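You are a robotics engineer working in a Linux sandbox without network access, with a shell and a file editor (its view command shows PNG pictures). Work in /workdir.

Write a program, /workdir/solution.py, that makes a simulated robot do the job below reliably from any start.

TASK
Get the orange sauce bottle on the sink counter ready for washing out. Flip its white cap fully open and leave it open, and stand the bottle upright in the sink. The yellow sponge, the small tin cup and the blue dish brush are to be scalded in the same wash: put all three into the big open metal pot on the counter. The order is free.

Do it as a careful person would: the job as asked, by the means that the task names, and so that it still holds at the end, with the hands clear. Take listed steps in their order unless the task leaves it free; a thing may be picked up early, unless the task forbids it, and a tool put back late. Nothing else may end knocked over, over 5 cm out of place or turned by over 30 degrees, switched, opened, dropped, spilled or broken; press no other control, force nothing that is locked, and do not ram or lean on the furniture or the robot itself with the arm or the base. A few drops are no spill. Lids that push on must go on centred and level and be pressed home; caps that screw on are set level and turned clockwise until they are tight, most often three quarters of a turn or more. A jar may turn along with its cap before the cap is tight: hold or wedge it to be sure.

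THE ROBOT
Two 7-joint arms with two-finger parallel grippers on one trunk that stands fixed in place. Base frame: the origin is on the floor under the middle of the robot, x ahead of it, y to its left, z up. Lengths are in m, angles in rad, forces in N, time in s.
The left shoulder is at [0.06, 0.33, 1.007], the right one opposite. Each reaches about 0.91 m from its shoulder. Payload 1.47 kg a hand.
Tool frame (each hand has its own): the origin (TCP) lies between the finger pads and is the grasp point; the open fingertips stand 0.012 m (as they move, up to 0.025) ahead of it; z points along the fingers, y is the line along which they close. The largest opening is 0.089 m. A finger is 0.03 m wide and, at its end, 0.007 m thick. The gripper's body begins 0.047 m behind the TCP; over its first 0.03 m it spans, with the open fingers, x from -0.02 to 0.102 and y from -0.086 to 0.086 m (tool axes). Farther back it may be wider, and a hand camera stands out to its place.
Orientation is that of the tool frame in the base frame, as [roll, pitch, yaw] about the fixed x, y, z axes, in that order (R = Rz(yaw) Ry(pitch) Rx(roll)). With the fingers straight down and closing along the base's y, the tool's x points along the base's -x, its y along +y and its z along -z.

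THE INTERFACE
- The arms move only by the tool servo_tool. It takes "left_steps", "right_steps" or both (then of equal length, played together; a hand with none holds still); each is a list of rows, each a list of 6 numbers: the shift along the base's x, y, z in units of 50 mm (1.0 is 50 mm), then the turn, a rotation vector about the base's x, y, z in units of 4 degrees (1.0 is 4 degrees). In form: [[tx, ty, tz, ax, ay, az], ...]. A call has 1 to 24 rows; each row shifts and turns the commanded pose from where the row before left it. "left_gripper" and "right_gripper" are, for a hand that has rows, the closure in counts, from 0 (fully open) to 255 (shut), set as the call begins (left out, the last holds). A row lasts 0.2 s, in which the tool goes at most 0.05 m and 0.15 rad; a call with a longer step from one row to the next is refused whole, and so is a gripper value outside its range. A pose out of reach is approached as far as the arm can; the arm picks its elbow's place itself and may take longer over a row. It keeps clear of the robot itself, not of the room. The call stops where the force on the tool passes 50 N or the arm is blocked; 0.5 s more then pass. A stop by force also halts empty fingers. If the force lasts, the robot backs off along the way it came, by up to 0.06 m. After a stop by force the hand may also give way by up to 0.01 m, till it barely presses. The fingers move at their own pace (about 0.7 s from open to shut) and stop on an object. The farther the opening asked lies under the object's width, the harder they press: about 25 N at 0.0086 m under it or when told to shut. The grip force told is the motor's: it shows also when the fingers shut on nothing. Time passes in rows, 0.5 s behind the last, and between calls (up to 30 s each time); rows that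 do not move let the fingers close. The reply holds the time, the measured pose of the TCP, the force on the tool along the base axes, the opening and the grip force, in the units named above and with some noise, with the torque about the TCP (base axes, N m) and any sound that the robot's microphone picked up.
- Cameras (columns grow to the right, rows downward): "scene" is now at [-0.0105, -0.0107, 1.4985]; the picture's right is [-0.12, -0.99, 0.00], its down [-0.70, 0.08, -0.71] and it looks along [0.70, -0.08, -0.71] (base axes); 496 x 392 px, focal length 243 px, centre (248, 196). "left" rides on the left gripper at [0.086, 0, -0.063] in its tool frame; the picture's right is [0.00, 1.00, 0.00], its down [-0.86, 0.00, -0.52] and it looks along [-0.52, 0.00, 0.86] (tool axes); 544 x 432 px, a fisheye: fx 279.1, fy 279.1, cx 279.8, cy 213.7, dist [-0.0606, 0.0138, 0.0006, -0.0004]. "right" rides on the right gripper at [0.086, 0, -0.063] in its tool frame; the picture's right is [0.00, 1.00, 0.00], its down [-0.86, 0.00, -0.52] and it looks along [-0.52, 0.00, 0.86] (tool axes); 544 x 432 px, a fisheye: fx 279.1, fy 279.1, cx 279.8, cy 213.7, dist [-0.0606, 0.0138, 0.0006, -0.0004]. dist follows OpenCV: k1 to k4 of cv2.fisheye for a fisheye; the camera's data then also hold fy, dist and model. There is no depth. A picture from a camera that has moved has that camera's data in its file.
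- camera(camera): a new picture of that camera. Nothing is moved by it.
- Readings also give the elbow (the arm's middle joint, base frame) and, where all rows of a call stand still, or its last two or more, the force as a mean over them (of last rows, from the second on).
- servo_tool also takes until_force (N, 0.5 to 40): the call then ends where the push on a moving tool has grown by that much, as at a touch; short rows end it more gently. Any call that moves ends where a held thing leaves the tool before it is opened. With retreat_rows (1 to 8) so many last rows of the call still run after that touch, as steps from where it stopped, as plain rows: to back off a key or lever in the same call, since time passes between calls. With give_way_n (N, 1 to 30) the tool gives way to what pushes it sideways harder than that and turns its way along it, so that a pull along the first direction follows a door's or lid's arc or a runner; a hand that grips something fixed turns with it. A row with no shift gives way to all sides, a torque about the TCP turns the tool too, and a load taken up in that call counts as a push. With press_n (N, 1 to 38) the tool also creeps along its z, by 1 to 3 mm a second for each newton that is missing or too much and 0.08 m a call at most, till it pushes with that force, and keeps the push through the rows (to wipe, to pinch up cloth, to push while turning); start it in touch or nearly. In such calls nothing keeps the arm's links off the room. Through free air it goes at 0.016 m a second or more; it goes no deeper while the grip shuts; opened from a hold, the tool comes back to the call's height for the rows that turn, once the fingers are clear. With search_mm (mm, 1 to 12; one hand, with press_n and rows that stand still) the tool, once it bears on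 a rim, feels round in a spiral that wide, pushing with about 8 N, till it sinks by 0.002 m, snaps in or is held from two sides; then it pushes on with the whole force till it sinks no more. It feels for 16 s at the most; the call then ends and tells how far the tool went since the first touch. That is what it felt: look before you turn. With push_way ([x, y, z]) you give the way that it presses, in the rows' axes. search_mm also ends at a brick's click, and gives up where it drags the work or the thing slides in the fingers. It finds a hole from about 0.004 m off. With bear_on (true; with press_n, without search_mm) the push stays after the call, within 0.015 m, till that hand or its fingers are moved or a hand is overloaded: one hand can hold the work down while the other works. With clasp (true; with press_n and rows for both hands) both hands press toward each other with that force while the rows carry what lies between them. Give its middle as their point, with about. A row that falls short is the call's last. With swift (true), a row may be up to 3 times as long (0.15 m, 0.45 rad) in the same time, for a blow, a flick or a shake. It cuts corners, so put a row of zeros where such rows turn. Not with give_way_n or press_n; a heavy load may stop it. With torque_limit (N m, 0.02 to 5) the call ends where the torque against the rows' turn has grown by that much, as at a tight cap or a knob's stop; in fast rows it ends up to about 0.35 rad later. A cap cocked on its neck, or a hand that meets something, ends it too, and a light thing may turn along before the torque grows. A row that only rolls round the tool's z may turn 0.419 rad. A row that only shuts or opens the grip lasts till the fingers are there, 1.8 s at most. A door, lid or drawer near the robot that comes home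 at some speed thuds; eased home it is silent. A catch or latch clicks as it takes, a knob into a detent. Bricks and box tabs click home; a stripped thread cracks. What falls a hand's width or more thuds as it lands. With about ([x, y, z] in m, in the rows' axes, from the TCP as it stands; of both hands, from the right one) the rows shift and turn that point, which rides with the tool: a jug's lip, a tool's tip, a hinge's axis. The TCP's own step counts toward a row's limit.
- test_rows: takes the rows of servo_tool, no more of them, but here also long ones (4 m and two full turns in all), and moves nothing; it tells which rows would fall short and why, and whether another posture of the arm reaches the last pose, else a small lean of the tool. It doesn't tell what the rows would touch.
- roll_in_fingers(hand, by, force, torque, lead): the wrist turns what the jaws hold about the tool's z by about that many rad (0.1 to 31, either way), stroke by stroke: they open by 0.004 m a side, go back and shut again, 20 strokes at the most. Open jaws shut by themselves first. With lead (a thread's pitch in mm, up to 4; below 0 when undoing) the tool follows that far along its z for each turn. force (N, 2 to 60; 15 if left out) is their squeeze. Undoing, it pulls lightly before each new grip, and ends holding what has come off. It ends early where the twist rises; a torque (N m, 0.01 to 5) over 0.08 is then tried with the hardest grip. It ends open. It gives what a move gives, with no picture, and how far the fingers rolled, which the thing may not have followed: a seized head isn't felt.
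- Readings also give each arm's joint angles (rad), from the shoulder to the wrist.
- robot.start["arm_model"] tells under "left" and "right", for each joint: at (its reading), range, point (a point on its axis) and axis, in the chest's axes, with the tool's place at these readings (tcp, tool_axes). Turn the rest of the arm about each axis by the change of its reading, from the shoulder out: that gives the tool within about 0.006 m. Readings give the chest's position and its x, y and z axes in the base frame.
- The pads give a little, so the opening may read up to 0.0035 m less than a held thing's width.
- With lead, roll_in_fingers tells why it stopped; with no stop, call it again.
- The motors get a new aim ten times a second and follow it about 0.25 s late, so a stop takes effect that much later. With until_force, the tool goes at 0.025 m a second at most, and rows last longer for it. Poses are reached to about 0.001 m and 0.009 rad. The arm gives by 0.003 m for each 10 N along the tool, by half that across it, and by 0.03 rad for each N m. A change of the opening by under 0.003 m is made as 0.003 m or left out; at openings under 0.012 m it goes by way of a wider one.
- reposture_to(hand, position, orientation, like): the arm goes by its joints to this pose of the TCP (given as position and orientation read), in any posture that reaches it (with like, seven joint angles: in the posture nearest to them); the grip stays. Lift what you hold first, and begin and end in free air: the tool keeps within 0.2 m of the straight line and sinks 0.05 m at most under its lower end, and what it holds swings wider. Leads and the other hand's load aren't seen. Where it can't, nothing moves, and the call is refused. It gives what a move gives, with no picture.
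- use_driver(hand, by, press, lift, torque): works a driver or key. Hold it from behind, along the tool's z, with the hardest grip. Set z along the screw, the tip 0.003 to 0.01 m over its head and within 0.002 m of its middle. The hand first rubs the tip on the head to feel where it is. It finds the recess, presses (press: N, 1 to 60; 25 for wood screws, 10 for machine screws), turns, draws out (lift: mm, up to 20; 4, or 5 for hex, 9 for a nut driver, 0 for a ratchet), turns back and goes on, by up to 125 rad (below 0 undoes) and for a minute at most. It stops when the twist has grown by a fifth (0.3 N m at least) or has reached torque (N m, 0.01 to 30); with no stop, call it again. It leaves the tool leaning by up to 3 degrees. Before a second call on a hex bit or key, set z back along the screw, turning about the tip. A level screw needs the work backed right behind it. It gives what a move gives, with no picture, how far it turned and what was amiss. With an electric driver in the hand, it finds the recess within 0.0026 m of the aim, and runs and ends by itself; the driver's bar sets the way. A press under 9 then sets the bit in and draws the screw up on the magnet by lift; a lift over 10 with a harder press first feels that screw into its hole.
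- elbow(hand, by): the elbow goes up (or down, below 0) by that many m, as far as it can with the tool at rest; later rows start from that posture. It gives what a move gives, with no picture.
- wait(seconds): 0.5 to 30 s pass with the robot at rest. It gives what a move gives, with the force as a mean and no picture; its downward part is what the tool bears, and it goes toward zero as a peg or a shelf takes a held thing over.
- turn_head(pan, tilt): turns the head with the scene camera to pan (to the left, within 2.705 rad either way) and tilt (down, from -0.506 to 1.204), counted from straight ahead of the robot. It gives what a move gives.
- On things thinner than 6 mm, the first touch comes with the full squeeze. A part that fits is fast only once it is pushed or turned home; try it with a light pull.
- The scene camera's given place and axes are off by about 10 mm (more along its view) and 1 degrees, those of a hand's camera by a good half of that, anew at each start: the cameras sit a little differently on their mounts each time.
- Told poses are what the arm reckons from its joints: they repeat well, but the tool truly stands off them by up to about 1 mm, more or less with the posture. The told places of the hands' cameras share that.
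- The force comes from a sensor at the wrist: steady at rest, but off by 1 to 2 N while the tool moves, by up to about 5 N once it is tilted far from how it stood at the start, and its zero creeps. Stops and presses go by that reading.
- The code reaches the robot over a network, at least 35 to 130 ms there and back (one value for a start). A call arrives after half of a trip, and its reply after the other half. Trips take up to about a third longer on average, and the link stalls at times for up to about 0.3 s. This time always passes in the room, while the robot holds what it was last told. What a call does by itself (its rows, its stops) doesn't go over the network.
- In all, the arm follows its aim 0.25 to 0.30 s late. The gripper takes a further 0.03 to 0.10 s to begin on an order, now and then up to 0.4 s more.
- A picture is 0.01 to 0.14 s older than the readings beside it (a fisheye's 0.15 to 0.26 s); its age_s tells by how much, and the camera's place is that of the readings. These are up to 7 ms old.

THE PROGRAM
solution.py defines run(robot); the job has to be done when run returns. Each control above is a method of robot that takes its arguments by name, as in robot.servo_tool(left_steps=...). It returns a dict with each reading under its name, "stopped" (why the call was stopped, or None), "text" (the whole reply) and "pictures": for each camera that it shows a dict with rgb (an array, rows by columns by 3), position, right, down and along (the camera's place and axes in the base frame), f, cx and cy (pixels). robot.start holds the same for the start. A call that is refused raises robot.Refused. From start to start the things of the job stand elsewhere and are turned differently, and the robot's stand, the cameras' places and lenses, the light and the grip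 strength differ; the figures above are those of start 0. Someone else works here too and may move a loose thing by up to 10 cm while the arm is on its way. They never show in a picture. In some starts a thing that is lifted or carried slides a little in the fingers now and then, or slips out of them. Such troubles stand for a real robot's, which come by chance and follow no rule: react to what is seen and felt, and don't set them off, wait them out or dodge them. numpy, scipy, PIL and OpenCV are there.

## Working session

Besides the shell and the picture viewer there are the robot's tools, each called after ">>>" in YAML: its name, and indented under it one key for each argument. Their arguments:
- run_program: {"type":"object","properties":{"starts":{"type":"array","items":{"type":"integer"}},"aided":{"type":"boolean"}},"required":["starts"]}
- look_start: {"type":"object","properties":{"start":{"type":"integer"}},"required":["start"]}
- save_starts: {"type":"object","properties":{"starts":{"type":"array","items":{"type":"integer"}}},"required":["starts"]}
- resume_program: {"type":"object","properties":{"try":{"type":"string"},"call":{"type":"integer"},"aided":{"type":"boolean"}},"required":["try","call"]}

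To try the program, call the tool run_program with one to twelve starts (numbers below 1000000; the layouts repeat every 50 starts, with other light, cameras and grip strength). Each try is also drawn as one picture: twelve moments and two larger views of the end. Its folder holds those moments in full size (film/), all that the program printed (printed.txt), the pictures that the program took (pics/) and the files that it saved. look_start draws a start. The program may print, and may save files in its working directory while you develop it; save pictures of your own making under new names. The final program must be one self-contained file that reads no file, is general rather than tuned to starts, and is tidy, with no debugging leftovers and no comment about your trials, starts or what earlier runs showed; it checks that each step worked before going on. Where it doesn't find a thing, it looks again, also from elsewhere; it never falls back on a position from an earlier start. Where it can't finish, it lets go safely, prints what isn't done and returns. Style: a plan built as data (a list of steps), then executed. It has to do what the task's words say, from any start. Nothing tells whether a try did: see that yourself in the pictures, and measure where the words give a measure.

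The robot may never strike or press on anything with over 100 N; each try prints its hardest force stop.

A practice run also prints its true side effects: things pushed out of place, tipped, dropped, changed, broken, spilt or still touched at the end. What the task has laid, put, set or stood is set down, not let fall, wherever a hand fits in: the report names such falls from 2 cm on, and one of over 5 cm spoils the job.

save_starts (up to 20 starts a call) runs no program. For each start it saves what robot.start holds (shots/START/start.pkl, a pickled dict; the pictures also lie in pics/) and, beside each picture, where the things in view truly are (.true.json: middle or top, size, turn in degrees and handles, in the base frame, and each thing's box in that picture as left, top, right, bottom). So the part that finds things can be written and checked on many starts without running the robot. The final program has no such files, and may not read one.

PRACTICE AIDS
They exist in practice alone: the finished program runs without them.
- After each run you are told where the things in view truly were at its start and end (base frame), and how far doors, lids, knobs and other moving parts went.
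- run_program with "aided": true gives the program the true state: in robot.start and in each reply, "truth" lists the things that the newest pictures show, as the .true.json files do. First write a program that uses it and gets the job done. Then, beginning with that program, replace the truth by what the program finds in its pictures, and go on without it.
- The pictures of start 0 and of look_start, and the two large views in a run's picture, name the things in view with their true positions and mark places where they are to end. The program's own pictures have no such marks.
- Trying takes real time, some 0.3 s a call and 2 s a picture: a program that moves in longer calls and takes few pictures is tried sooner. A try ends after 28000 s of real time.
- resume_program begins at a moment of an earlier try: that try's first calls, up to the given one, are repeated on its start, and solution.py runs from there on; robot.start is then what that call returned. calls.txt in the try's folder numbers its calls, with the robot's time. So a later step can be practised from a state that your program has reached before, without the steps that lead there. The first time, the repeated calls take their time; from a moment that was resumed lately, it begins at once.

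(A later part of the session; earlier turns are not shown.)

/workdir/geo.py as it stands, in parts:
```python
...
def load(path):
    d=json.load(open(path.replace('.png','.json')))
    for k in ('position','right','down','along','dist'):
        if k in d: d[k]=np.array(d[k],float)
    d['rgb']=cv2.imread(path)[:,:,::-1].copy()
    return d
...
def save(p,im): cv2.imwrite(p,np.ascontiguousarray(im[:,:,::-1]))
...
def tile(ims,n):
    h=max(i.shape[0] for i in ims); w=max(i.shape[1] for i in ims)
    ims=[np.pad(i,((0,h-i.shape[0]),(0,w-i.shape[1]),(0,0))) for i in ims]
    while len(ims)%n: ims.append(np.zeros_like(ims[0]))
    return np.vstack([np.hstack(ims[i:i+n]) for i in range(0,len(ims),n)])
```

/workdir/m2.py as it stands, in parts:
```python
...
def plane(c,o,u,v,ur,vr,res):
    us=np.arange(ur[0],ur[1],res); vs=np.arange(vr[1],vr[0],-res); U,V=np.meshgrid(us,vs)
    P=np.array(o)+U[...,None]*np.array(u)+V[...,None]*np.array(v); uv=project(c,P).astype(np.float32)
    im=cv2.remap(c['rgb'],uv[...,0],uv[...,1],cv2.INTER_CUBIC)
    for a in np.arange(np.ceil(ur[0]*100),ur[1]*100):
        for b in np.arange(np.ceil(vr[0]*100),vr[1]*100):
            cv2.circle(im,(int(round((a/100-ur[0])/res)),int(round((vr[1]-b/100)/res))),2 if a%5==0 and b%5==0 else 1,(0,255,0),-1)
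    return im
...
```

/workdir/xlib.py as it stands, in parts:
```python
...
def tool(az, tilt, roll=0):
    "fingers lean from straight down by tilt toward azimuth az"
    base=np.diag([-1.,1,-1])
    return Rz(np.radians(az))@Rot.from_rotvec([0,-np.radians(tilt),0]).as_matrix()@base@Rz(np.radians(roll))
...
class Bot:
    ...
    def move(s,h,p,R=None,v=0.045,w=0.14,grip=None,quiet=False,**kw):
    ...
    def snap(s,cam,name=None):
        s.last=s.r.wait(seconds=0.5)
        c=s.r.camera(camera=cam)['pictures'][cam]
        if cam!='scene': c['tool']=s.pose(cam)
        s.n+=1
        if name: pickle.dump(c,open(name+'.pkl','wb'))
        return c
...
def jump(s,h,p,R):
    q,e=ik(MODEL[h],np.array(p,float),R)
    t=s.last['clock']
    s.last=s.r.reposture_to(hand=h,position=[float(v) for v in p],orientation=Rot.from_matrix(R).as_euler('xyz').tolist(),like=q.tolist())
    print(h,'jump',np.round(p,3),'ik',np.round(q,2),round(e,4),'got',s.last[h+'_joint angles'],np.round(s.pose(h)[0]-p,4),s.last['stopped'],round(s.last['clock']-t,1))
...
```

View /workdir/tmp/a.png

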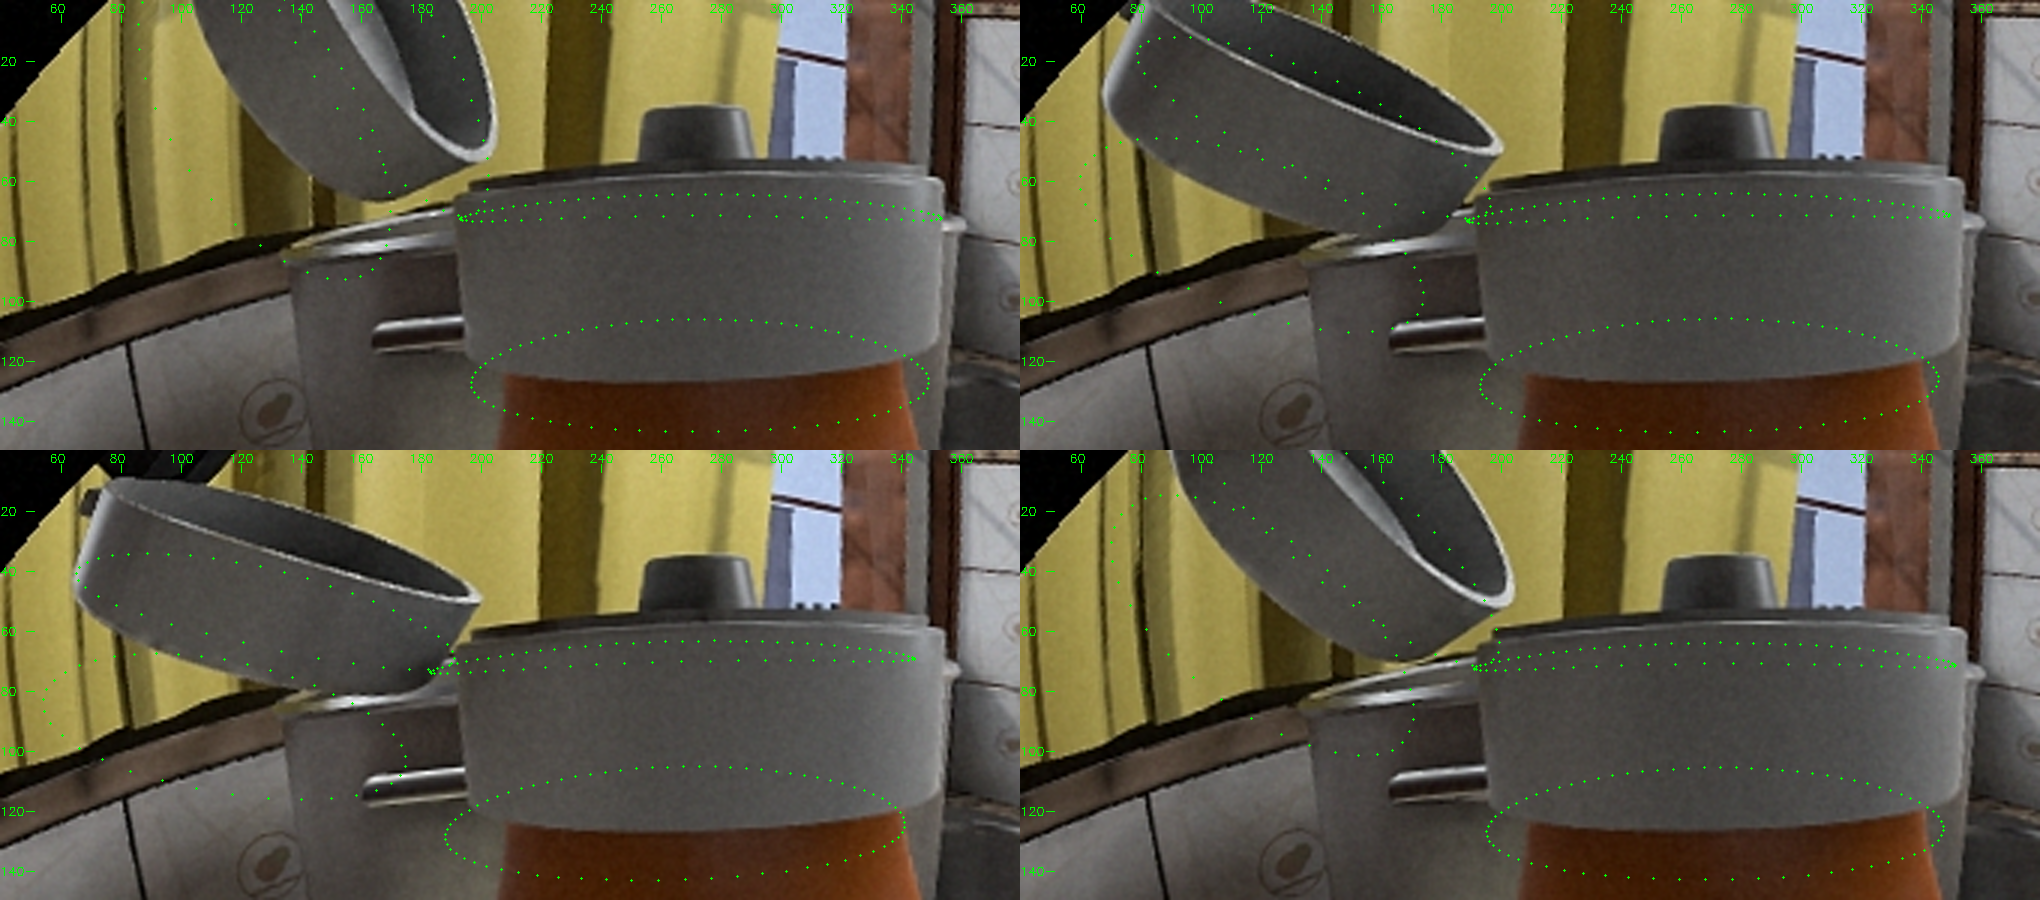

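```bash
cd /workdir; cat > m4.py <<'EOF'
from m2 import *
ims=[]
for n,pn,ax in (('h0','h0p',0),('h2','h2p',1),('h3','h2p',1),('h4','h2p',1)):
    p,R=pickle.load(open(f'runs/005_start0/{pn}.pkl','rb'))
    ims.append(plane(l(n,'005'),p,R[:,ax]*(1 if ax==0 else -1),-R[:,2],(-.1,.15),(-.04,.32),0.0005))
save('tmp/a.png',tile(ims,4))
EOF
python3 m4.py
```

```text
(no output)
```

View /workdir/tmp/a.png

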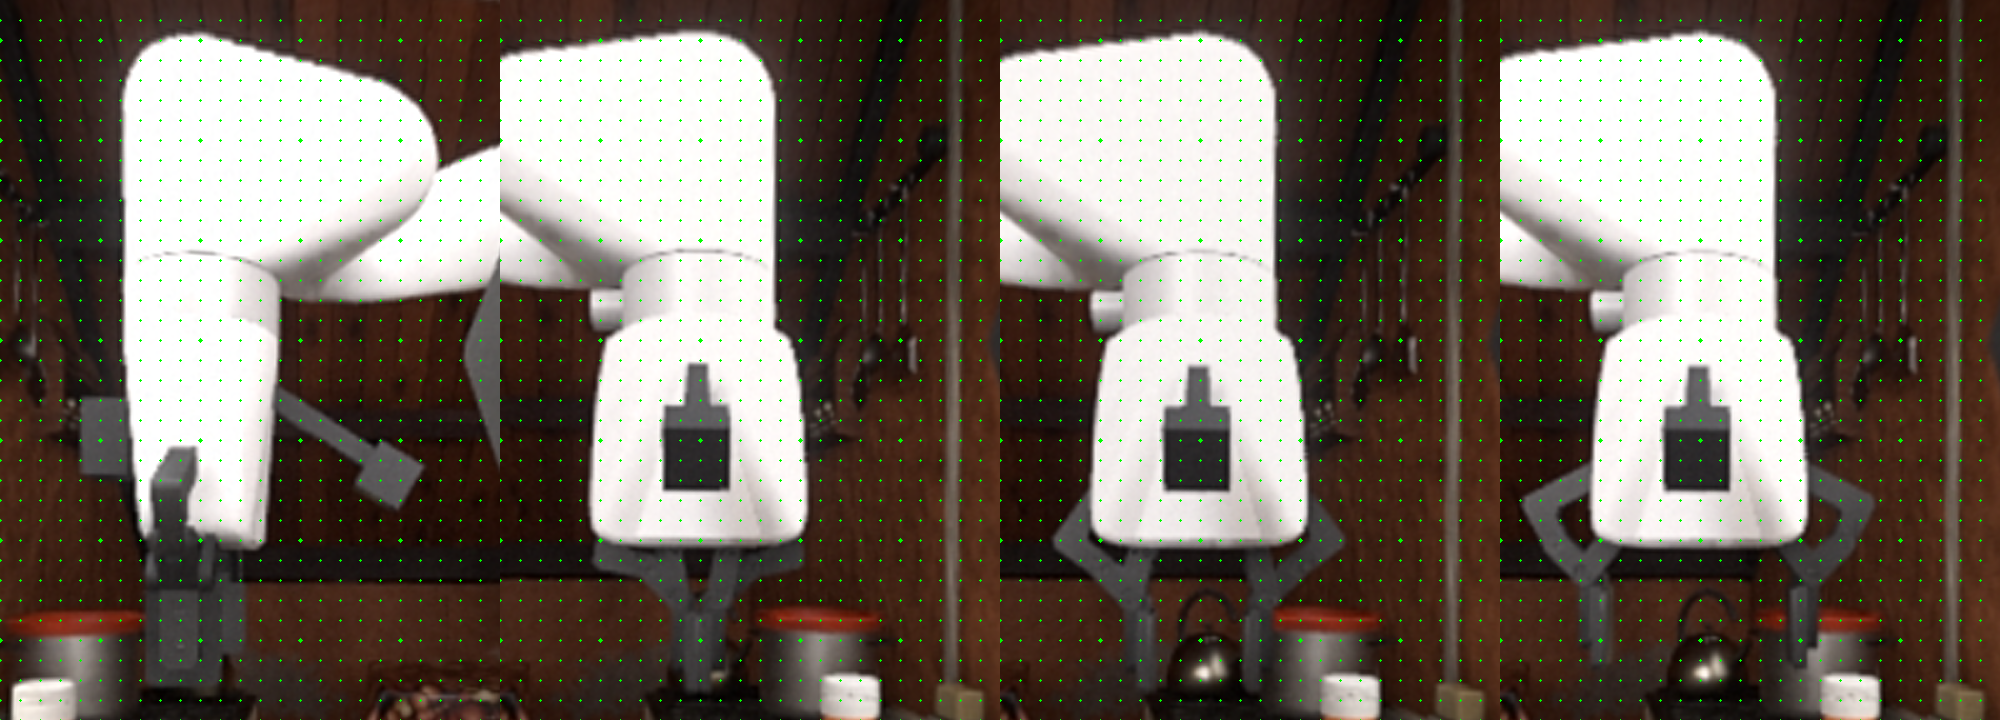

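```bash
cd /workdir; cat > x1.py <<'EOF'
def run(robot):
    b=Bot(robot)
    robot.turn_head(pan=0.0,tilt=0.8)
    b.jump('left',[0.36,0.42,1.15],tool(0,31,180))
    b.jump('right',[0.36,-0.25,1.15],tool(0,31,180))
    b.snap('scene','s0'); b.snap('right','r0')
    b.move('left',[0.60,0.42,1.12],tool(0,31,180)); b.snap('left','l0')
    b.move('left',[0.50,0.30,1.13],tool(0,10,100)); b.snap('left','l1')
    b.move('left',[0.50,0.30,1.13],tool(0,10,180))
    b.move('left',[0.55,0.15,1.13],tool(-20,10,270)); b.snap('left','l2')
    b.move('left',[0.50,0.05,1.15],tool(-25,60,180)); b.snap('left','l3')
    b.move('left',[0.36,0.42,1.15],tool(0,31,180))
    b.move('right',[0.58,-0.22,1.10],tool(0,31,180)); b.snap('right','r1')
    b.move('right',[0.48,-0.15,1.10],tool(20,10,270)); b.snap('right','r2')
    b.move('right',[0.48,-0.25,1.10],tool(0,10,180))
    b.move('right',[0.48,-0.22,1.10],tool(0,10,100)); b.snap('right','r3')
EOF
cat xlib.py x1.py > solution.py
```

```text
(no output)
```

>>> run_program:
  starts: [0,1,2,3,4,5,6,7,8,9,10,11]

```text
start 0: the program ran to its end; ended at 48 s after 31 calls; force stops 0; side effects: none; picture: runs/011_start0/film.png
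truly, at the start (base frame, m): 
truly, at the end (base frame, m): 
left jump [0.36 0.42 1.15] ik [-0.41 -0.95 -0.02  2.43  0.22  1.16 -0.46] 0.0 got [-0.407, -0.946, -0.021, 2.431, 0.213, 1.166, -0.457] [-0.0005  0.0006  0.0003] None 4.3
right jump [ 0.36 -0.25  1.15] ik [ 0.37 -0.96  0.02  2.44 -0.19  1.16  0.41] 0.0 got [0.375, -0.962, 0.012, 2.44, -0.201, 1.166, 0.419] [-0.0002  0.     -0.0003] None 4.1
left move [0.6  0.42 1.12] err [-0.0005  0.0008  0.0004] rot 0.2 F [-0.9, -0.2, 0.5] w 0.0888 stop None q [-0.361, -0.161, 0.15, 1.983, 0.182, 0.794, -0.3]
left move [0.5  0.3  1.13] err [ 0.0003 -0.0006  0.0002] rot 0.4 F [-0.7, -0.2, 0.2] w 0.0888 stop None q [-0.494, -0.293, 0.475, 1.887, 0.134, 1.342, 1.356]
left move [0.5  0.3  1.13] err [ 0.0002 -0.0012 -0.0007] rot 0.1 F [-0.4, -0.3, 0.2] w 0.0888 stop None q [-0.284, -0.271, 0.304, 1.89, 0.079, 1.335, 0.007]
left move [0.55 0.15 1.13] err [ 0.0005  0.0002 -0.0005] rot 0.3 F [-0.4, -0.1, 0.4] w 0.0888 stop None q [-0.007, 0.023, 0.367, 1.6, -0.016, 1.346, -1.56]
left move [0.5  0.05 1.15] err [ 0.0002  0.0006 -0.0001] rot 0.4 F [-1.4, -0.3, 1.0] w 0.0888 stop None q [-0.129, -0.522, 0.728, 2.402, 0.777, 0.136, -0.429]
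left move [0.36 0.42 1.15] err [-0.0003 -0.0005  0.0002] rot 0.5 F [-0.7, -0.3, 0.6] w 0.0888 stop None q [-0.476, -0.955, 0.021, 2.438, 0.265, 1.169, -0.501]
right move [ 0.58 -0.22  1.1 ] err [ 0.0004 -0.0001 -0.0003] rot 0.2 F [0.3, 0.1, 0.0] w 0.0888 stop None q [0.328, -0.202, -0.075, 2.079, -0.211, 0.749, 0.365]
right move [ 0.48 -0.15  1.1 ] err [-0.0002  0.0006  0.0008] rot 0.3 F [0.3, -0.1, 0.0] w 0.0888 stop None q [0.278, -0.216, 0.119, 1.934, 0.016, 1.246, 1.62]
right move [ 0.48 -0.25  1.1 ] err [ 0.0004  0.0004 -0.0014] rot 0.5 F [0.4, 0.6, 0.1] w 0.0888 stop None q [0.377, -0.312, -0.14, 2.026, -0.094, 1.257, 0.257]
right move [ 0.48 -0.22  1.1 ] err [ 0.      0.0002 -0.0001] rot 0.4 F [0.4, 0.1, -0.1] w 0.0888 stop None q [0.565, -0.293, -0.241, 1.997, -0.131, 1.269, -1.031]

start 1: the program ran to its end; ended at 49 s after 31 calls; force stops 0; side effects: none; picture: runs/011_start1/film.png
truly, at the start (base frame, m): 
truly, at the end (base frame, m): 
left jump [0.36 0.42 1.15] ik [-0.41 -0.95 -0.02  2.43  0.22  1.16 -0.46] 0.0 got [-0.41, -0.948, -0.021, 2.436, 0.218, 1.162, -0.461] [-0.0003  0.0006 -0.0003] None 4.3
right jump [ 0.36 -0.25  1.15] ik [ 0.37 -0.96  0.02  2.44 -0.19  1.16  0.41] 0.0 got [0.379, -0.962, 0.012, 2.442, -0.206, 1.164, 0.422] [ 0.      0.0003 -0.0004] None 4.2
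left move [0.6  0.42 1.12] err [-0.0007 -0.0002  0.0009] rot 0.0 F [-0.6, 0.2, 0.5] w 0.0887 stop None q [-0.363, -0.162, 0.154, 1.981, 0.183, 0.798, -0.298]
left move [0.5  0.3  1.13] err [ 0.0008 -0.0007 -0.001 ] rot 0.2 F [-0.1, -0.2, -0.3] w 0.0887 stop None q [-0.501, -0.291, 0.478, 1.887, 0.143, 1.342, 1.351]
left move [0.5  0.3  1.13] err [ 0.0003  0.0004 -0.0007] rot 0.3 F [0.3, 0.1, 0.1] w 0.0887 stop None q [-0.293, -0.269, 0.307, 1.888, 0.084, 1.337, -0.009]
left move [0.55 0.15 1.13] err [ 0.0002 -0.0002  0.0003] rot 0.0 F [-0.2, -0.2, -0.1] w 0.0887 stop None q [-0.014, 0.023, 0.372, 1.597, -0.01, 1.349, -1.56]
left move [0.5  0.05 1.15] err [ 0.0001 -0.0004 -0.0012] rot 0.3 F [-1.0, -0.3, -0.2] w 0.0887 stop None q [-0.148, -0.527, 0.749, 2.403, 0.766, 0.133, -0.414]
left move [0.36 0.42 1.15] err [0.0004 0.0007 0.0001] rot 0.3 F [-0.7, -0.2, -0.1] w 0.0887 stop None q [-0.461, -0.946, 0.007, 2.433, 0.26, 1.169, -0.503]
right move [ 0.58 -0.22  1.1 ] err [-0.0002 -0.0002  0.0009] rot 0.2 F [0.3, 0.0, 0.3] w 0.0887 stop None q [0.333, -0.204, -0.08, 2.079, -0.209, 0.75, 0.368]
right move [ 0.48 -0.15  1.1 ] err [-0.0005  0.0005  0.0001] rot 0.2 F [0.0, 0.6, -0.3] w 0.0887 stop None q [0.284, -0.216, 0.115, 1.936, 0.012, 1.246, 1.616]
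right move [ 0.48 -0.25  1.1 ] err [-0.0011  0.0001  0.0001] rot 0.3 F [0.1, 0.2, -0.1] w 0.0887 stop None q [0.38, -0.316, -0.147, 2.025, -0.086, 1.262, 0.257]
right move [ 0.48 -0.22  1.1 ] err [ 0.0011 -0.0003  0.0006] rot 0.2 F [-0.1, 0.0, -0.9] w 0.0887 stop None q [0.569, -0.295, -0.244, 1.997, -0.129, 1.264, -1.04]

start 2: the program ran to its end; ended at 48 s after 31 calls; force stops 0; side effects: none; picture: runs/011_start2/film.png
truly, at the start (base frame, m): 
truly, at the end (base frame, m): 
left jump [0.36 0.42 1.15] ik [-0.41 -0.95 -0.02  2.43  0.22  1.16 -0.46] 0.0 got [-0.407, -0.951, -0.023, 2.438, 0.216, 1.159, -0.459] [-0.0002  0.0008 -0.0005] None 4.4
right jump [ 0.36 -0.25  1.15] ik [ 0.37 -0.96  0.02  2.44 -0.19  1.16  0.41] 0.0 got [0.377, -0.965, 0.014, 2.445, -0.206, 1.159, 0.422] [ 0.     -0.0001 -0.0006] None 4.1
left move [0.6  0.42 1.12] err [-0.0008 -0.0007  0.0017] rot 0.3 F [0.4, 0.2, 0.2] w 0.0888 stop None q [-0.363, -0.161, 0.155, 1.974, 0.176, 0.805, -0.291]
left move [0.5  0.3  1.13] err [ 0.001   0.0008 -0.0013] rot 0.3 F [0.0, 0.3, 0.1] w 0.0888 stop None q [-0.496, -0.29, 0.473, 1.887, 0.136, 1.339, 1.351]
left move [0.5  0.3  1.13] err [0.0002 0.0001 0.0002] rot 0.1 F [0.2, 0.1, 0.1] w 0.0888 stop None q [-0.29, -0.269, 0.305, 1.887, 0.079, 1.339, 0.0]
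left move [0.55 0.15 1.13] err [ 0.0006 -0.0004  0.0007] rot 0.1 F [0.6, 0.1, 0.1] w 0.0888 stop None q [-0.014, 0.024, 0.374, 1.592, -0.01, 1.351, -1.562]
left move [0.5  0.05 1.15] err [-0.0004  0.0013 -0.0004] rot 0.0 F [0.7, -0.8, 0.7] w 0.0888 stop None q [-0.127, -0.525, 0.726, 2.407, 0.766, 0.133, -0.421]
left move [0.36 0.42 1.15] err [ 0.0011 -0.0008 -0.0001] rot 0.2 F [0.4, 0.2, -0.1] w 0.0888 stop None q [-0.48, -0.944, 0.023, 2.429, 0.267, 1.175, -0.503]
right move [ 0.58 -0.22  1.1 ] err [ 0.0005 -0.0003  0.0006] rot 0.4 F [0.3, 0.3, -0.2] w 0.0888 stop None q [0.332, -0.199, -0.08, 2.072, -0.204, 0.756, 0.363]
right move [ 0.48 -0.15  1.1 ] err [0.     0.0003 0.0005] rot 0.3 F [-0.1, 0.0, -0.3] w 0.0888 stop None q [0.284, -0.213, 0.11, 1.93, 0.017, 1.251, 1.614]
right move [ 0.48 -0.25  1.1 ] err [-0.0002 -0.0005  0.0002] rot 0.3 F [0.1, 0.2, 0.1] w 0.0888 stop None q [0.391, -0.316, -0.157, 2.023, -0.089, 1.262, 0.257]
right move [ 0.48 -0.22  1.1 ] err [-0.0002 -0.0002  0.0004] rot 0.3 F [-0.1, 0.1, 0.2] w 0.0888 stop None q [0.579, -0.298, -0.253, 2.0, -0.133, 1.265, -1.037]

start 3: the program ran to its end; ended at 49 s after 31 calls; force stops 0; side effects: none; picture: runs/011_start3/film.png
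truly, at the start (base frame, m): 
truly, at the end (base frame, m): 
left jump [0.36 0.42 1.15] ik [-0.41 -0.95 -0.02  2.43  0.22  1.16 -0.46] 0.0 got [-0.407, -0.949, -0.019, 2.438, 0.215, 1.161, -0.456] [-0.0003 -0.0001 -0.0006] None 4.3
right jump [ 0.36 -0.25  1.15] ik [ 0.37 -0.96  0.02  2.44 -0.19  1.16  0.41] 0.0 got [0.377, -0.963, 0.01, 2.443, -0.201, 1.161, 0.417] [ 0.      0.0004 -0.0003] None 4.2
left move [0.6  0.42 1.12] err [-0.001   0.0011  0.0021] rot 0.2 F [0.0, -0.2, 0.2] w 0.0887 stop None q [-0.361, -0.162, 0.15, 1.977, 0.182, 0.799, -0.297]
left move [0.5  0.3  1.13] err [ 0.001 -0.001 -0.002] rot 0.2 F [0.1, 0.1, 0.1] w 0.0887 stop None q [-0.497, -0.29, 0.476, 1.888, 0.141, 1.34, 1.346]
left move [0.5  0.3  1.13] err [0.0003 0.0002 0.0002] rot 0.2 F [0.0, -0.2, 0.0] w 0.0887 stop None q [-0.293, -0.271, 0.307, 1.888, 0.08, 1.337, -0.003]
left move [0.55 0.15 1.13] err [0.0007 0.0001 0.    ] rot 0.3 F [0.0, -0.1, -0.1] w 0.0887 stop None q [-0.016, 0.028, 0.375, 1.59, -0.014, 1.354, -1.555]
left move [0.5  0.05 1.15] err [-0.0006  0.0001 -0.0004] rot 0.3 F [0.0, -0.3, 0.3] w 0.0887 stop None q [-0.124, -0.524, 0.726, 2.409, 0.757, 0.124, -0.415]
left move [0.36 0.42 1.15] err [ 0.0009 -0.0005 -0.0006] rot 0.2 F [-0.1, -0.3, 0.0] w 0.0887 stop None q [-0.476, -0.944, 0.021, 2.431, 0.265, 1.173, -0.503]
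right move [ 0.58 -0.22  1.1 ] err [0.     0.0007 0.    ] rot 0.2 F [0.1, 0.1, 0.0] w 0.0887 stop None q [0.33, -0.204, -0.077, 2.082, -0.209, 0.747, 0.365]
right move [ 0.48 -0.15  1.1 ] err [ 0.0001 -0.0007 -0.0009] rot 0.2 F [0.2, 0.0, 0.0] w 0.0887 stop None q [0.281, -0.215, 0.112, 1.937, 0.019, 1.246, 1.609]
right move [ 0.48 -0.25  1.1 ] err [0.0003 0.0004 0.0001] rot 0.1 F [0.0, 0.1, -0.2] w 0.0887 stop None q [0.382, -0.312, -0.147, 2.021, -0.091, 1.262, 0.262]
right move [ 0.48 -0.22  1.1 ] err [0.0006 0.0003 0.0004] rot 0.1 F [0.4, -0.1, 0.1] w 0.0887 stop None q [0.572, -0.293, -0.244, 1.995, -0.133, 1.269, -1.035]

start 4: the program ran to its end; ended at 48 s after 31 calls; force stops 0; side effects: none; picture: runs/011_start4/film.png
truly, at the start (base frame, m): 
truly, at the end (base frame, m): 
left jump [0.36 0.42 1.15] ik [-0.41 -0.95 -0.02  2.43  0.22  1.16 -0.46] 0.0 got [-0.41, -0.946, -0.016, 2.433, 0.216, 1.164, -0.456] [ 0.0003  0.0001 -0.0004] None 4.3
right jump [ 0.36 -0.25  1.15] ik [ 0.37 -0.96  0.02  2.44 -0.19  1.16  0.41] 0.0 got [0.372, -0.963, 0.016, 2.443, -0.201, 1.162, 0.421] [ 0.      0.     -0.0002] None 4.3
left move [0.6  0.42 1.12] err [-0.0014  0.0009  0.0007] rot 0.1 F [-1.0, -0.3, -0.1] w 0.0889 stop None q [-0.363, -0.164, 0.152, 1.984, 0.185, 0.794, -0.3]
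left move [0.5  0.3  1.13] err [ 0.0006 -0.0001 -0.0003] rot 0.4 F [-0.6, -0.2, -0.1] w 0.0889 stop None q [-0.497, -0.295, 0.475, 1.89, 0.141, 1.337, 1.344]
left move [0.5  0.3  1.13] err [-0.0003 -0.0005 -0.0003] rot 0.4 F [-0.5, -0.4, -0.3] w 0.0889 stop None q [-0.291, -0.272, 0.309, 1.89, 0.077, 1.337, -0.002]
left move [0.55 0.15 1.13] err [ 0.0001 -0.0003 -0.0003] rot 0.4 F [-0.4, -0.2, -0.1] w 0.0889 stop None q [-0.014, 0.028, 0.374, 1.592, -0.014, 1.354, -1.555]
left move [0.5  0.05 1.15] err [ 0.0001 -0.0002 -0.0009] rot 0.1 F [-1.2, -0.9, 0.3] w 0.0889 stop None q [-0.129, -0.518, 0.731, 2.403, 0.763, 0.129, -0.417]
left move [0.36 0.42 1.15] err [ 0.0009 -0.001   0.    ] rot 0.0 F [-1.0, -0.5, 0.0] w 0.0889 stop None q [-0.463, -0.946, 0.014, 2.431, 0.258, 1.171, -0.492]
right move [ 0.58 -0.22  1.1 ] err [-0.0006 -0.0002  0.0001] rot 0.3 F [0.6, 0.2, -0.4] w 0.0889 stop None q [0.321, -0.204, -0.066, 2.08, -0.213, 0.752, 0.372]
right move [ 0.48 -0.15  1.1 ] err [0.0006 0.0005 0.0006] rot 0.2 F [0.2, -0.2, -0.1] w 0.0889 stop None q [0.272, -0.216, 0.122, 1.936, 0.017, 1.243, 1.611]
right move [ 0.48 -0.25  1.1 ] err [-0.0005 -0.0008 -0.0011] rot 0.1 F [-0.1, 0.0, 0.0] w 0.0889 stop None q [0.375, -0.316, -0.141, 2.028, -0.089, 1.258, 0.255]
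right move [ 0.48 -0.22  1.1 ] err [0.0005 0.0007 0.0002] rot 0.1 F [0.2, 0.0, 0.0] w 0.0889 stop None q [0.564, -0.291, -0.237, 1.995, -0.131, 1.267, -1.035]

start 5: the program ran to its end; ended at 49 s after 31 calls; force stops 0; side effects: none; picture: runs/011_start5/film.png
truly, at the start (base frame, m): 
truly, at the end (base frame, m): 
left jump [0.36 0.42 1.15] ik [-0.41 -0.95 -0.02  2.43  0.22  1.16 -0.46] 0.0 got [-0.405, -0.948, -0.021, 2.436, 0.211, 1.161, -0.457] [ 0.0001  0.0006 -0.0005] None 4.4
right jump [ 0.36 -0.25  1.15] ik [ 0.37 -0.96  0.02  2.44 -0.19  1.16  0.41] 0.0 got [0.375, -0.963, 0.012, 2.445, -0.202, 1.161, 0.417] [ 0.0001 -0.0001 -0.0005] None 4.3
left move [0.6  0.42 1.12] err [-0.0002 -0.0012  0.    ] rot 0.3 F [-0.3, 0.2, -0.1] w 0.0887 stop None q [-0.358, -0.159, 0.152, 1.979, 0.178, 0.798, -0.293]
left move [0.5  0.3  1.13] err [-0.0005 -0.0009  0.0004] rot 0.1 F [-0.3, -0.2, 0.0] w 0.0887 stop None q [-0.492, -0.295, 0.471, 1.887, 0.14, 1.346, 1.351]
left move [0.5  0.3  1.13] err [-0.0004  0.0007  0.0007] rot 0.3 F [-0.3, 0.1, 0.0] w 0.0887 stop None q [-0.288, -0.269, 0.302, 1.883, 0.079, 1.344, 0.003]
left move [0.55 0.15 1.13] err [ 0.0001 -0.0012 -0.0008] rot 0.3 F [-0.4, 0.2, -0.1] w 0.0887 stop None q [-0.01, 0.024, 0.372, 1.599, -0.014, 1.347, -1.562]
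left move [0.5  0.05 1.15] err [-0.001   0.0006 -0.001 ] rot 0.2 F [-0.1, -0.4, -0.2] w 0.0887 stop None q [-0.126, -0.524, 0.726, 2.407, 0.775, 0.133, -0.428]
left move [0.36 0.42 1.15] err [0.0005 0.     0.001 ] rot 0.2 F [-0.1, -0.2, 0.2] w 0.0887 stop None q [-0.482, -0.946, 0.019, 2.429, 0.274, 1.176, -0.511]
right move [ 0.58 -0.22  1.1 ] err [-0.0006  0.      0.0003] rot 0.3 F [0.2, -0.4, 0.0] w 0.0887 stop None q [0.325, -0.206, -0.07, 2.082, -0.211, 0.749, 0.374]
right move [ 0.48 -0.15  1.1 ] err [ 0.0004 -0.0001  0.0006] rot 0.4 F [0.3, -0.6, -0.1] w 0.0887 stop None q [0.276, -0.213, 0.119, 1.93, 0.016, 1.251, 1.607]
right move [ 0.48 -0.25  1.1 ] err [ 0.0008  0.0002 -0.0005] rot 0.5 F [0.0, -0.2, 0.2] w 0.0887 stop None q [0.375, -0.305, -0.141, 2.016, -0.084, 1.265, 0.258]
right move [ 0.48 -0.22  1.1 ] err [ 0.0001 -0.0002 -0.001 ] rot 0.3 F [0.2, -0.7, 0.3] w 0.0887 stop None q [0.564, -0.295, -0.241, 2.0, -0.126, 1.265, -1.045]

start 6: the program ran to its end; ended at 49 s after 31 calls; force stops 0; side effects: none; picture: runs/011_start6/film.png
truly, at the start (base frame, m): 
truly, at the end (base frame, m): 
left jump [0.36 0.42 1.15] ik [-0.41 -0.95 -0.02  2.43  0.22  1.16 -0.46] 0.0 got [-0.407, -0.948, -0.021, 2.436, 0.213, 1.162, -0.452] [-0.0007  0.0007 -0.0001] None 4.4
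right jump [ 0.36 -0.25  1.15] ik [ 0.37 -0.96  0.02  2.44 -0.19  1.16  0.41] 0.0 got [0.375, -0.963, 0.012, 2.442, -0.201, 1.164, 0.421] [-0.0002 -0.0004 -0.0002] None 4.1
left move [0.6  0.42 1.12] err [-0.0005  0.001   0.0011] rot 0.1 F [0.3, 0.5, -0.5] w 0.0888 stop None q [-0.358, -0.161, 0.147, 1.977, 0.182, 0.798, -0.298]
left move [0.5  0.3  1.13] err [ 0.0003 -0.0006 -0.0015] rot 0.2 F [0.4, 0.1, 0.0] w 0.0888 stop None q [-0.492, -0.291, 0.473, 1.888, 0.134, 1.342, 1.353]
left move [0.5  0.3  1.13] err [ 0.0006  0.001  -0.0006] rot 0.5 F [0.4, 0.1, -0.1] w 0.0888 stop None q [-0.288, -0.265, 0.3, 1.885, 0.084, 1.339, -0.009]
left move [0.55 0.15 1.13] err [-0.0007 -0.0021 -0.0005] rot 0.4 F [0.3, 0.2, -0.1] w 0.0888 stop None q [-0.009, 0.016, 0.374, 1.607, -0.014, 1.339, -1.555]
left move [0.5  0.05 1.15] err [-0.0002  0.0006  0.0006] rot 0.3 F [0.3, 0.3, 0.1] w 0.0888 stop None q [-0.124, -0.522, 0.726, 2.405, 0.77, 0.126, -0.428]
left move [0.36 0.42 1.15] err [ 0.0016 -0.0014  0.0002] rot 0.1 F [0.3, -0.1, -0.5] w 0.0888 stop None q [-0.463, -0.944, 0.014, 2.429, 0.26, 1.171, -0.492]
right move [ 0.58 -0.22  1.1 ] err [-0.0009  0.      0.0005] rot 0.1 F [0.1, 0.0, -0.2] w 0.0888 stop None q [0.326, -0.206, -0.072, 2.08, -0.211, 0.75, 0.368]
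right move [ 0.48 -0.15  1.1 ] err [ 0.     -0.0001  0.0004] rot 0.2 F [-0.3, -0.1, -0.4] w 0.0888 stop None q [0.276, -0.213, 0.12, 1.93, 0.014, 1.251, 1.614]
right move [ 0.48 -0.25  1.1 ] err [ 0.0007 -0.0003  0.0001] rot 0.0 F [-0.2, 0.1, 0.0] w 0.0888 stop None q [0.374, -0.311, -0.14, 2.021, -0.089, 1.26, 0.257]
right move [ 0.48 -0.22  1.1 ] err [-0.0008 -0.0004 -0.0009] rot 0.3 F [-0.1, -0.1, -0.2] w 0.0888 stop None q [0.565, -0.295, -0.241, 2.0, -0.131, 1.269, -1.042]

start 7: the program ran to its end; ended at 49 s after 31 calls; force stops 0; side effects: none; picture: runs/011_start7/film.png
truly, at the start (base frame, m): 
truly, at the end (base frame, m): 
left jump [0.36 0.42 1.15] ik [-0.41 -0.95 -0.02  2.43  0.22  1.16 -0.46] 0.0 got [-0.412, -0.948, -0.017, 2.436, 0.22, 1.161, -0.457] [ 0.0002  0.0003 -0.0006] None 4.3
right jump [ 0.36 -0.25  1.15] ik [ 0.37 -0.96  0.02  2.44 -0.19  1.16  0.41] 0.0 got [0.375, -0.963, 0.012, 2.445, -0.201, 1.159, 0.417] [ 0.0003  0.0002 -0.0003] None 4.2
left move [0.6  0.42 1.12] err [-0.0005 -0.0001 -0.0004] rot 0.2 F [-0.3, 0.1, -0.1] w 0.0889 stop None q [-0.367, -0.159, 0.157, 1.979, 0.183, 0.798, -0.297]
left move [0.5  0.3  1.13] err [ 0.0002  0.     -0.0008] rot 0.3 F [-0.1, 0.0, 0.2] w 0.0889 stop None q [-0.503, -0.291, 0.478, 1.885, 0.143, 1.346, 1.34]
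left move [0.5  0.3  1.13] err [ 0.0006 -0.0001  0.0001] rot 0.2 F [-0.2, 0.2, 0.2] w 0.0889 stop None q [-0.295, -0.271, 0.311, 1.888, 0.08, 1.335, 0.0]
left move [0.55 0.15 1.13] err [-0.0004 -0.0004  0.0011] rot 0.3 F [-0.1, 0.1, 0.3] w 0.0889 stop None q [-0.016, 0.019, 0.374, 1.599, -0.007, 1.347, -1.562]
left move [0.5  0.05 1.15] err [-0.0002  0.0002 -0.0006] rot 0.6 F [-0.5, 0.4, 0.5] w 0.0889 stop None q [-0.129, -0.522, 0.726, 2.4, 0.771, 0.143, -0.435]
left move [0.36 0.42 1.15] err [ 0.     -0.0004  0.0007] rot 0.4 F [-0.4, 0.1, 0.1] w 0.0889 stop None q [-0.461, -0.951, 0.01, 2.436, 0.257, 1.168, -0.49]
right move [ 0.58 -0.22  1.1 ] err [-0.0013 -0.0007  0.0014] rot 0.1 F [-0.2, 0.0, -0.2] w 0.0889 stop None q [0.326, -0.209, -0.073, 2.082, -0.209, 0.75, 0.365]
right move [ 0.48 -0.15  1.1 ] err [ 0.001   0.0008 -0.0003] rot 0.4 F [0.1, -0.4, -0.4] w 0.0889 stop None q [0.279, -0.208, 0.119, 1.927, 0.012, 1.251, 1.62]
right move [ 0.48 -0.25  1.1 ] err [-0.0005  0.0015  0.0006] rot 0.2 F [-0.4, -0.3, 0.1] w 0.0889 stop None q [0.377, -0.311, -0.14, 2.018, -0.089, 1.267, 0.258]
right move [ 0.48 -0.22  1.1 ] err [ 0.001  -0.0016 -0.0008] rot 0.4 F [-0.1, -0.4, 0.1] w 0.0889 stop None q [0.564, -0.29, -0.243, 1.995, -0.127, 1.271, -1.047]

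start 8: the program ran to its end; ended at 49 s after 31 calls; force stops 0; side effects: none; picture: runs/011_start8/film.png
truly, at the start (base frame, m): 
truly, at the end (base frame, m): 
left jump [0.36 0.42 1.15] ik [-0.41 -0.95 -0.02  2.43  0.22  1.16 -0.46] 0.0 got [-0.41, -0.951, -0.017, 2.436, 0.215, 1.161, -0.456] [-0.0003  0.0004  0.0002] None 4.3
right jump [ 0.36 -0.25  1.15] ik [ 0.37 -0.96  0.02  2.44 -0.19  1.16  0.41] 0.0 got [0.374, -0.962, 0.014, 2.442, -0.202, 1.162, 0.417] [ 0.     -0.0004  0.0003] None 4.0
left move [0.6  0.42 1.12] err [-0.0007 -0.0005  0.0008] rot 0.3 F [-0.2, -0.1, 0.5] w 0.0888 stop None q [-0.361, -0.161, 0.152, 1.981, 0.185, 0.796, -0.304]
left move [0.5  0.3  1.13] err [ 0.001  -0.0002 -0.0015] rot 0.2 F [-0.1, -0.1, 0.2] w 0.0888 stop None q [-0.496, -0.286, 0.476, 1.883, 0.136, 1.344, 1.351]
left move [0.5  0.3  1.13] err [ 0.0004 -0.0004 -0.0006] rot 0.4 F [0.0, -0.1, 0.1] w 0.0888 stop None q [-0.293, -0.265, 0.309, 1.885, 0.079, 1.34, 0.007]
left move [0.55 0.15 1.13] err [-0.001  -0.0008 -0.0006] rot 0.4 F [-0.1, 0.3, 0.2] w 0.0888 stop None q [-0.014, 0.021, 0.374, 1.599, -0.007, 1.349, -1.567]
left move [0.5  0.05 1.15] err [-0.0003  0.      0.0004] rot 0.1 F [-0.1, -0.5, 1.3] w 0.0888 stop None q [-0.127, -0.524, 0.728, 2.403, 0.759, 0.134, -0.417]
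left move [0.36 0.42 1.15] err [-0.0003  0.0004 -0.0002] rot 0.3 F [0.0, 0.0, 0.4] w 0.0888 stop None q [-0.475, -0.949, 0.014, 2.435, 0.267, 1.173, -0.503]
right move [ 0.58 -0.22  1.1 ] err [ 0.      0.0001 -0.0002] rot 0.3 F [0.2, -0.4, 0.2] w 0.0888 stop None q [0.326, -0.206, -0.073, 2.084, -0.208, 0.742, 0.365]
right move [ 0.48 -0.15  1.1 ] err [0.     0.0008 0.0005] rot 0.3 F [0.1, -0.3, 0.0] w 0.0888 stop None q [0.278, -0.215, 0.115, 1.932, 0.024, 1.248, 1.609]
right move [ 0.48 -0.25  1.1 ] err [ 0.     -0.0001 -0.0008] rot 0.3 F [0.0, -0.5, 0.0] w 0.0888 stop None q [0.382, -0.312, -0.147, 2.023, -0.089, 1.262, 0.264]
right move [ 0.48 -0.22  1.1 ] err [ 0.     -0.0006  0.0007] rot 0.5 F [-0.2, -0.5, 0.1] w 0.0888 stop None q [0.572, -0.291, -0.246, 1.991, -0.133, 1.274, -1.044]

start 9: the program ran to its end; ended at 47 s after 31 calls; force stops 0; side effects: none; picture: runs/011_start9/film.png
truly, at the start (base frame, m): 
truly, at the end (base frame, m): 
left jump [0.36 0.42 1.15] ik [-0.41 -0.95 -0.02  2.43  0.22  1.16 -0.46] 0.0 got [-0.407, -0.946, -0.019, 2.435, 0.211, 1.162, -0.454] [ 0.0005  0.0002 -0.0003] None 4.2
right jump [ 0.36 -0.25  1.15] ik [ 0.37 -0.96  0.02  2.44 -0.19  1.16  0.41] 0.0 got [0.374, -0.965, 0.01, 2.443, -0.199, 1.162, 0.414] [-0.0003 -0.0003 -0.0002] None 4.2
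left move [0.6  0.42 1.12] err [-0.0002  0.      0.0006] rot 0.0 F [0.0, -0.7, 0.5] w 0.0888 stop None q [-0.36, -0.161, 0.15, 1.981, 0.182, 0.796, -0.297]
left move [0.5  0.3  1.13] err [-0.0001  0.0009  0.001 ] rot 0.3 F [0.4, -0.1, 0.1] w 0.0888 stop None q [-0.497, -0.297, 0.473, 1.888, 0.14, 1.342, 1.349]
left move [0.5  0.3  1.13] err [ 0.0013 -0.0005  0.    ] rot 0.3 F [0.1, -0.3, 0.3] w 0.0888 stop None q [-0.288, -0.264, 0.307, 1.88, 0.077, 1.34, 0.007]
left move [0.55 0.15 1.13] err [0.0004 0.     0.    ] rot 0.3 F [0.1, -0.2, 0.1] w 0.0888 stop None q [-0.012, 0.026, 0.37, 1.592, -0.01, 1.354, -1.564]
left move [0.5  0.05 1.15] err [-0.0005  0.001  -0.0007] rot 0.3 F [-0.2, -1.8, 0.0] w 0.0888 stop None q [-0.127, -0.525, 0.731, 2.409, 0.766, 0.126, -0.422]
left move [0.36 0.42 1.15] err [0.     0.0004 0.    ] rot 0.3 F [0.3, -1.0, 0.6] w 0.0888 stop None q [-0.482, -0.942, 0.021, 2.428, 0.267, 1.182, -0.503]
right move [ 0.58 -0.22  1.1 ] err [ 0.0005 -0.0002 -0.0002] rot 0.4 F [0.0, 0.2, 0.1] w 0.0888 stop None q [0.323, -0.201, -0.07, 2.077, -0.215, 0.752, 0.377]
right move [ 0.48 -0.15  1.1 ] err [-0.0001  0.0007  0.0002] rot 0.2 F [-0.3, -0.2, 0.5] w 0.0888 stop None q [0.278, -0.213, 0.119, 1.93, 0.016, 1.251, 1.614]
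right move [ 0.48 -0.25  1.1 ] err [ 0.     -0.0011  0.0002] rot 0.2 F [-0.2, 0.0, 0.0] w 0.0888 stop None q [0.377, -0.314, -0.145, 2.021, -0.087, 1.264, 0.253]
right move [ 0.48 -0.22  1.1 ] err [0.0003 0.0001 0.0001] rot 0.2 F [-0.1, -0.2, 0.3] w 0.0888 stop None q [0.567, -0.297, -0.241, 2.0, -0.133, 1.264, -1.038]

start 10: the program ran to its end; ended at 48 s after 31 calls; force stops 0; side effects: none; picture: runs/011_start10/film.png
truly, at the start (base frame, m): 
truly, at the end (base frame, m): 
left jump [0.36 0.42 1.15] ik [-0.41 -0.95 -0.02  2.43  0.22  1.16 -0.46] 0.0 got [-0.401, -0.951, -0.024, 2.438, 0.211, 1.161, -0.454] [-0.0003  0.0001 -0.0005] None 4.5
right jump [ 0.36 -0.25  1.15] ik [ 0.37 -0.96  0.02  2.44 -0.19  1.16  0.41] 0.0 got [0.37, -0.96, 0.017, 2.44, -0.197, 1.162, 0.421] [ 0.0003  0.0003 -0.0001] None 4.2
left move [0.6  0.42 1.12] err [-0.0011  0.0008  0.0012] rot 0.1 F [0.5, 0.1, 0.0] w 0.0888 stop None q [-0.353, -0.162, 0.141, 1.981, 0.182, 0.796, -0.298]
left move [0.5  0.3  1.13] err [ 0.0012 -0.0009 -0.0006] rot 0.3 F [0.1, 0.1, 0.2] w 0.0888 stop None q [-0.492, -0.284, 0.473, 1.88, 0.136, 1.347, 1.351]
left move [0.5  0.3  1.13] err [ 0.0005  0.0002 -0.0007] rot 0.4 F [0.2, 0.0, 0.0] w 0.0888 stop None q [-0.293, -0.265, 0.311, 1.883, 0.075, 1.342, 0.003]
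left move [0.55 0.15 1.13] err [-0.0006 -0.0002 -0.0004] rot 0.4 F [0.3, 0.1, 0.0] w 0.0888 stop None q [-0.017, 0.023, 0.374, 1.599, -0.002, 1.351, -1.562]
left move [0.5  0.05 1.15] err [-0.0001 -0.0003 -0.001 ] rot 0.3 F [0.6, 0.3, 0.0] w 0.0888 stop None q [-0.127, -0.52, 0.73, 2.403, 0.75, 0.133, -0.412]
left move [0.36 0.42 1.15] err [-0.0001  0.      0.001 ] rot 0.3 F [0.3, 0.3, -0.2] w 0.0888 stop None q [-0.461, -0.946, 0.012, 2.428, 0.253, 1.176, -0.489]
right move [ 0.58 -0.22  1.1 ] err [-0.0004  0.0003  0.    ] rot 0.4 F [-0.4, -0.1, -0.1] w 0.0888 stop None q [0.321, -0.204, -0.068, 2.079, -0.208, 0.752, 0.36]
right move [ 0.48 -0.15  1.1 ] err [-0.0002  0.0005  0.0006] rot 0.2 F [-0.1, 0.1, -0.3] w 0.0888 stop None q [0.272, -0.216, 0.124, 1.934, 0.017, 1.248, 1.614]
right move [ 0.48 -0.25  1.1 ] err [-0.0003  0.0001 -0.0008] rot 0.3 F [-0.5, 0.2, -0.1] w 0.0888 stop None q [0.374, -0.316, -0.141, 2.026, -0.086, 1.257, 0.26]
right move [ 0.48 -0.22  1.1 ] err [-0.0006  0.      0.0001] rot 0.3 F [0.2, -0.1, -0.3] w 0.0888 stop None q [0.565, -0.295, -0.241, 1.997, -0.129, 1.269, -1.04]

start 11: the program ran to its end; ended at 49 s after 31 calls; force stops 0; side effects: none; picture: runs/011_start11/film.png
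truly, at the start (base frame, m): 
truly, at the end (base frame, m): 
left jump [0.36 0.42 1.15] ik [-0.41 -0.95 -0.02  2.43  0.22  1.16 -0.46] 0.0 got [-0.41, -0.946, -0.021, 2.435, 0.22, 1.162, -0.463] [0.0002 0.0006 0.0001] None 4.4
right jump [ 0.36 -0.25  1.15] ik [ 0.37 -0.96  0.02  2.44 -0.19  1.16  0.41] 0.0 got [0.374, -0.965, 0.01, 2.443, -0.199, 1.161, 0.417] [ 0.0002 -0.0004  0.0002] None 4.1
left move [0.6  0.42 1.12] err [-0.0012  0.0005  0.0006] rot 0.3 F [-0.5, 0.2, -0.7] w 0.0888 stop None q [-0.365, -0.164, 0.154, 1.983, 0.183, 0.796, -0.295]
left move [0.5  0.3  1.13] err [ 0.0002  0.     -0.0005] rot 0.4 F [-0.3, 0.1, -0.1] w 0.0888 stop None q [-0.489, -0.286, 0.468, 1.88, 0.138, 1.351, 1.351]
left move [0.5  0.3  1.13] err [-0.0003  0.0011 -0.0006] rot 0.3 F [-0.4, 0.3, -0.2] w 0.0888 stop None q [-0.286, -0.269, 0.297, 1.888, 0.084, 1.339, -0.003]
left move [0.55 0.15 1.13] err [ 0.0015 -0.0008 -0.0008] rot 0.2 F [-0.4, 0.2, -0.2] w 0.0888 stop None q [-0.007, 0.026, 0.365, 1.597, -0.009, 1.346, -1.562]
left move [0.5  0.05 1.15] err [-0.0008  0.0009 -0.0005] rot 0.2 F [-1.0, -0.8, -0.7] w 0.0888 stop None q [-0.131, -0.527, 0.73, 2.407, 0.759, 0.134, -0.414]
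left move [0.36 0.42 1.15] err [-0.0009 -0.0007 -0.0007] rot 0.1 F [-0.6, 0.2, -0.4] w 0.0888 stop None q [-0.466, -0.953, 0.014, 2.436, 0.258, 1.173, -0.497]
right move [ 0.58 -0.22  1.1 ] err [-0.0006 -0.0001  0.0002] rot 0.2 F [-0.9, 0.5, 0.1] w 0.0888 stop None q [0.325, -0.206, -0.07, 2.08, -0.213, 0.75, 0.37]
right move [ 0.48 -0.15  1.1 ] err [ 0.0007  0.0002 -0.0004] rot 0.3 F [0.1, 0.3, 0.1] w 0.0888 stop None q [0.278, -0.209, 0.119, 1.927, 0.014, 1.253, 1.614]
right move [ 0.48 -0.25  1.1 ] err [-0.0006 -0.0001  0.0004] rot 0.5 F [-0.2, 0.8, 0.1] w 0.0888 stop None q [0.382, -0.312, -0.148, 2.018, -0.086, 1.269, 0.248]
right move [ 0.48 -0.22  1.1 ] err [ 0.0008 -0.0001  0.0003] rot 0.3 F [-0.1, 0.3, 0.2] w 0.0888 stop None q [0.569, -0.291, -0.246, 1.993, -0.127, 1.269, -1.042]
```

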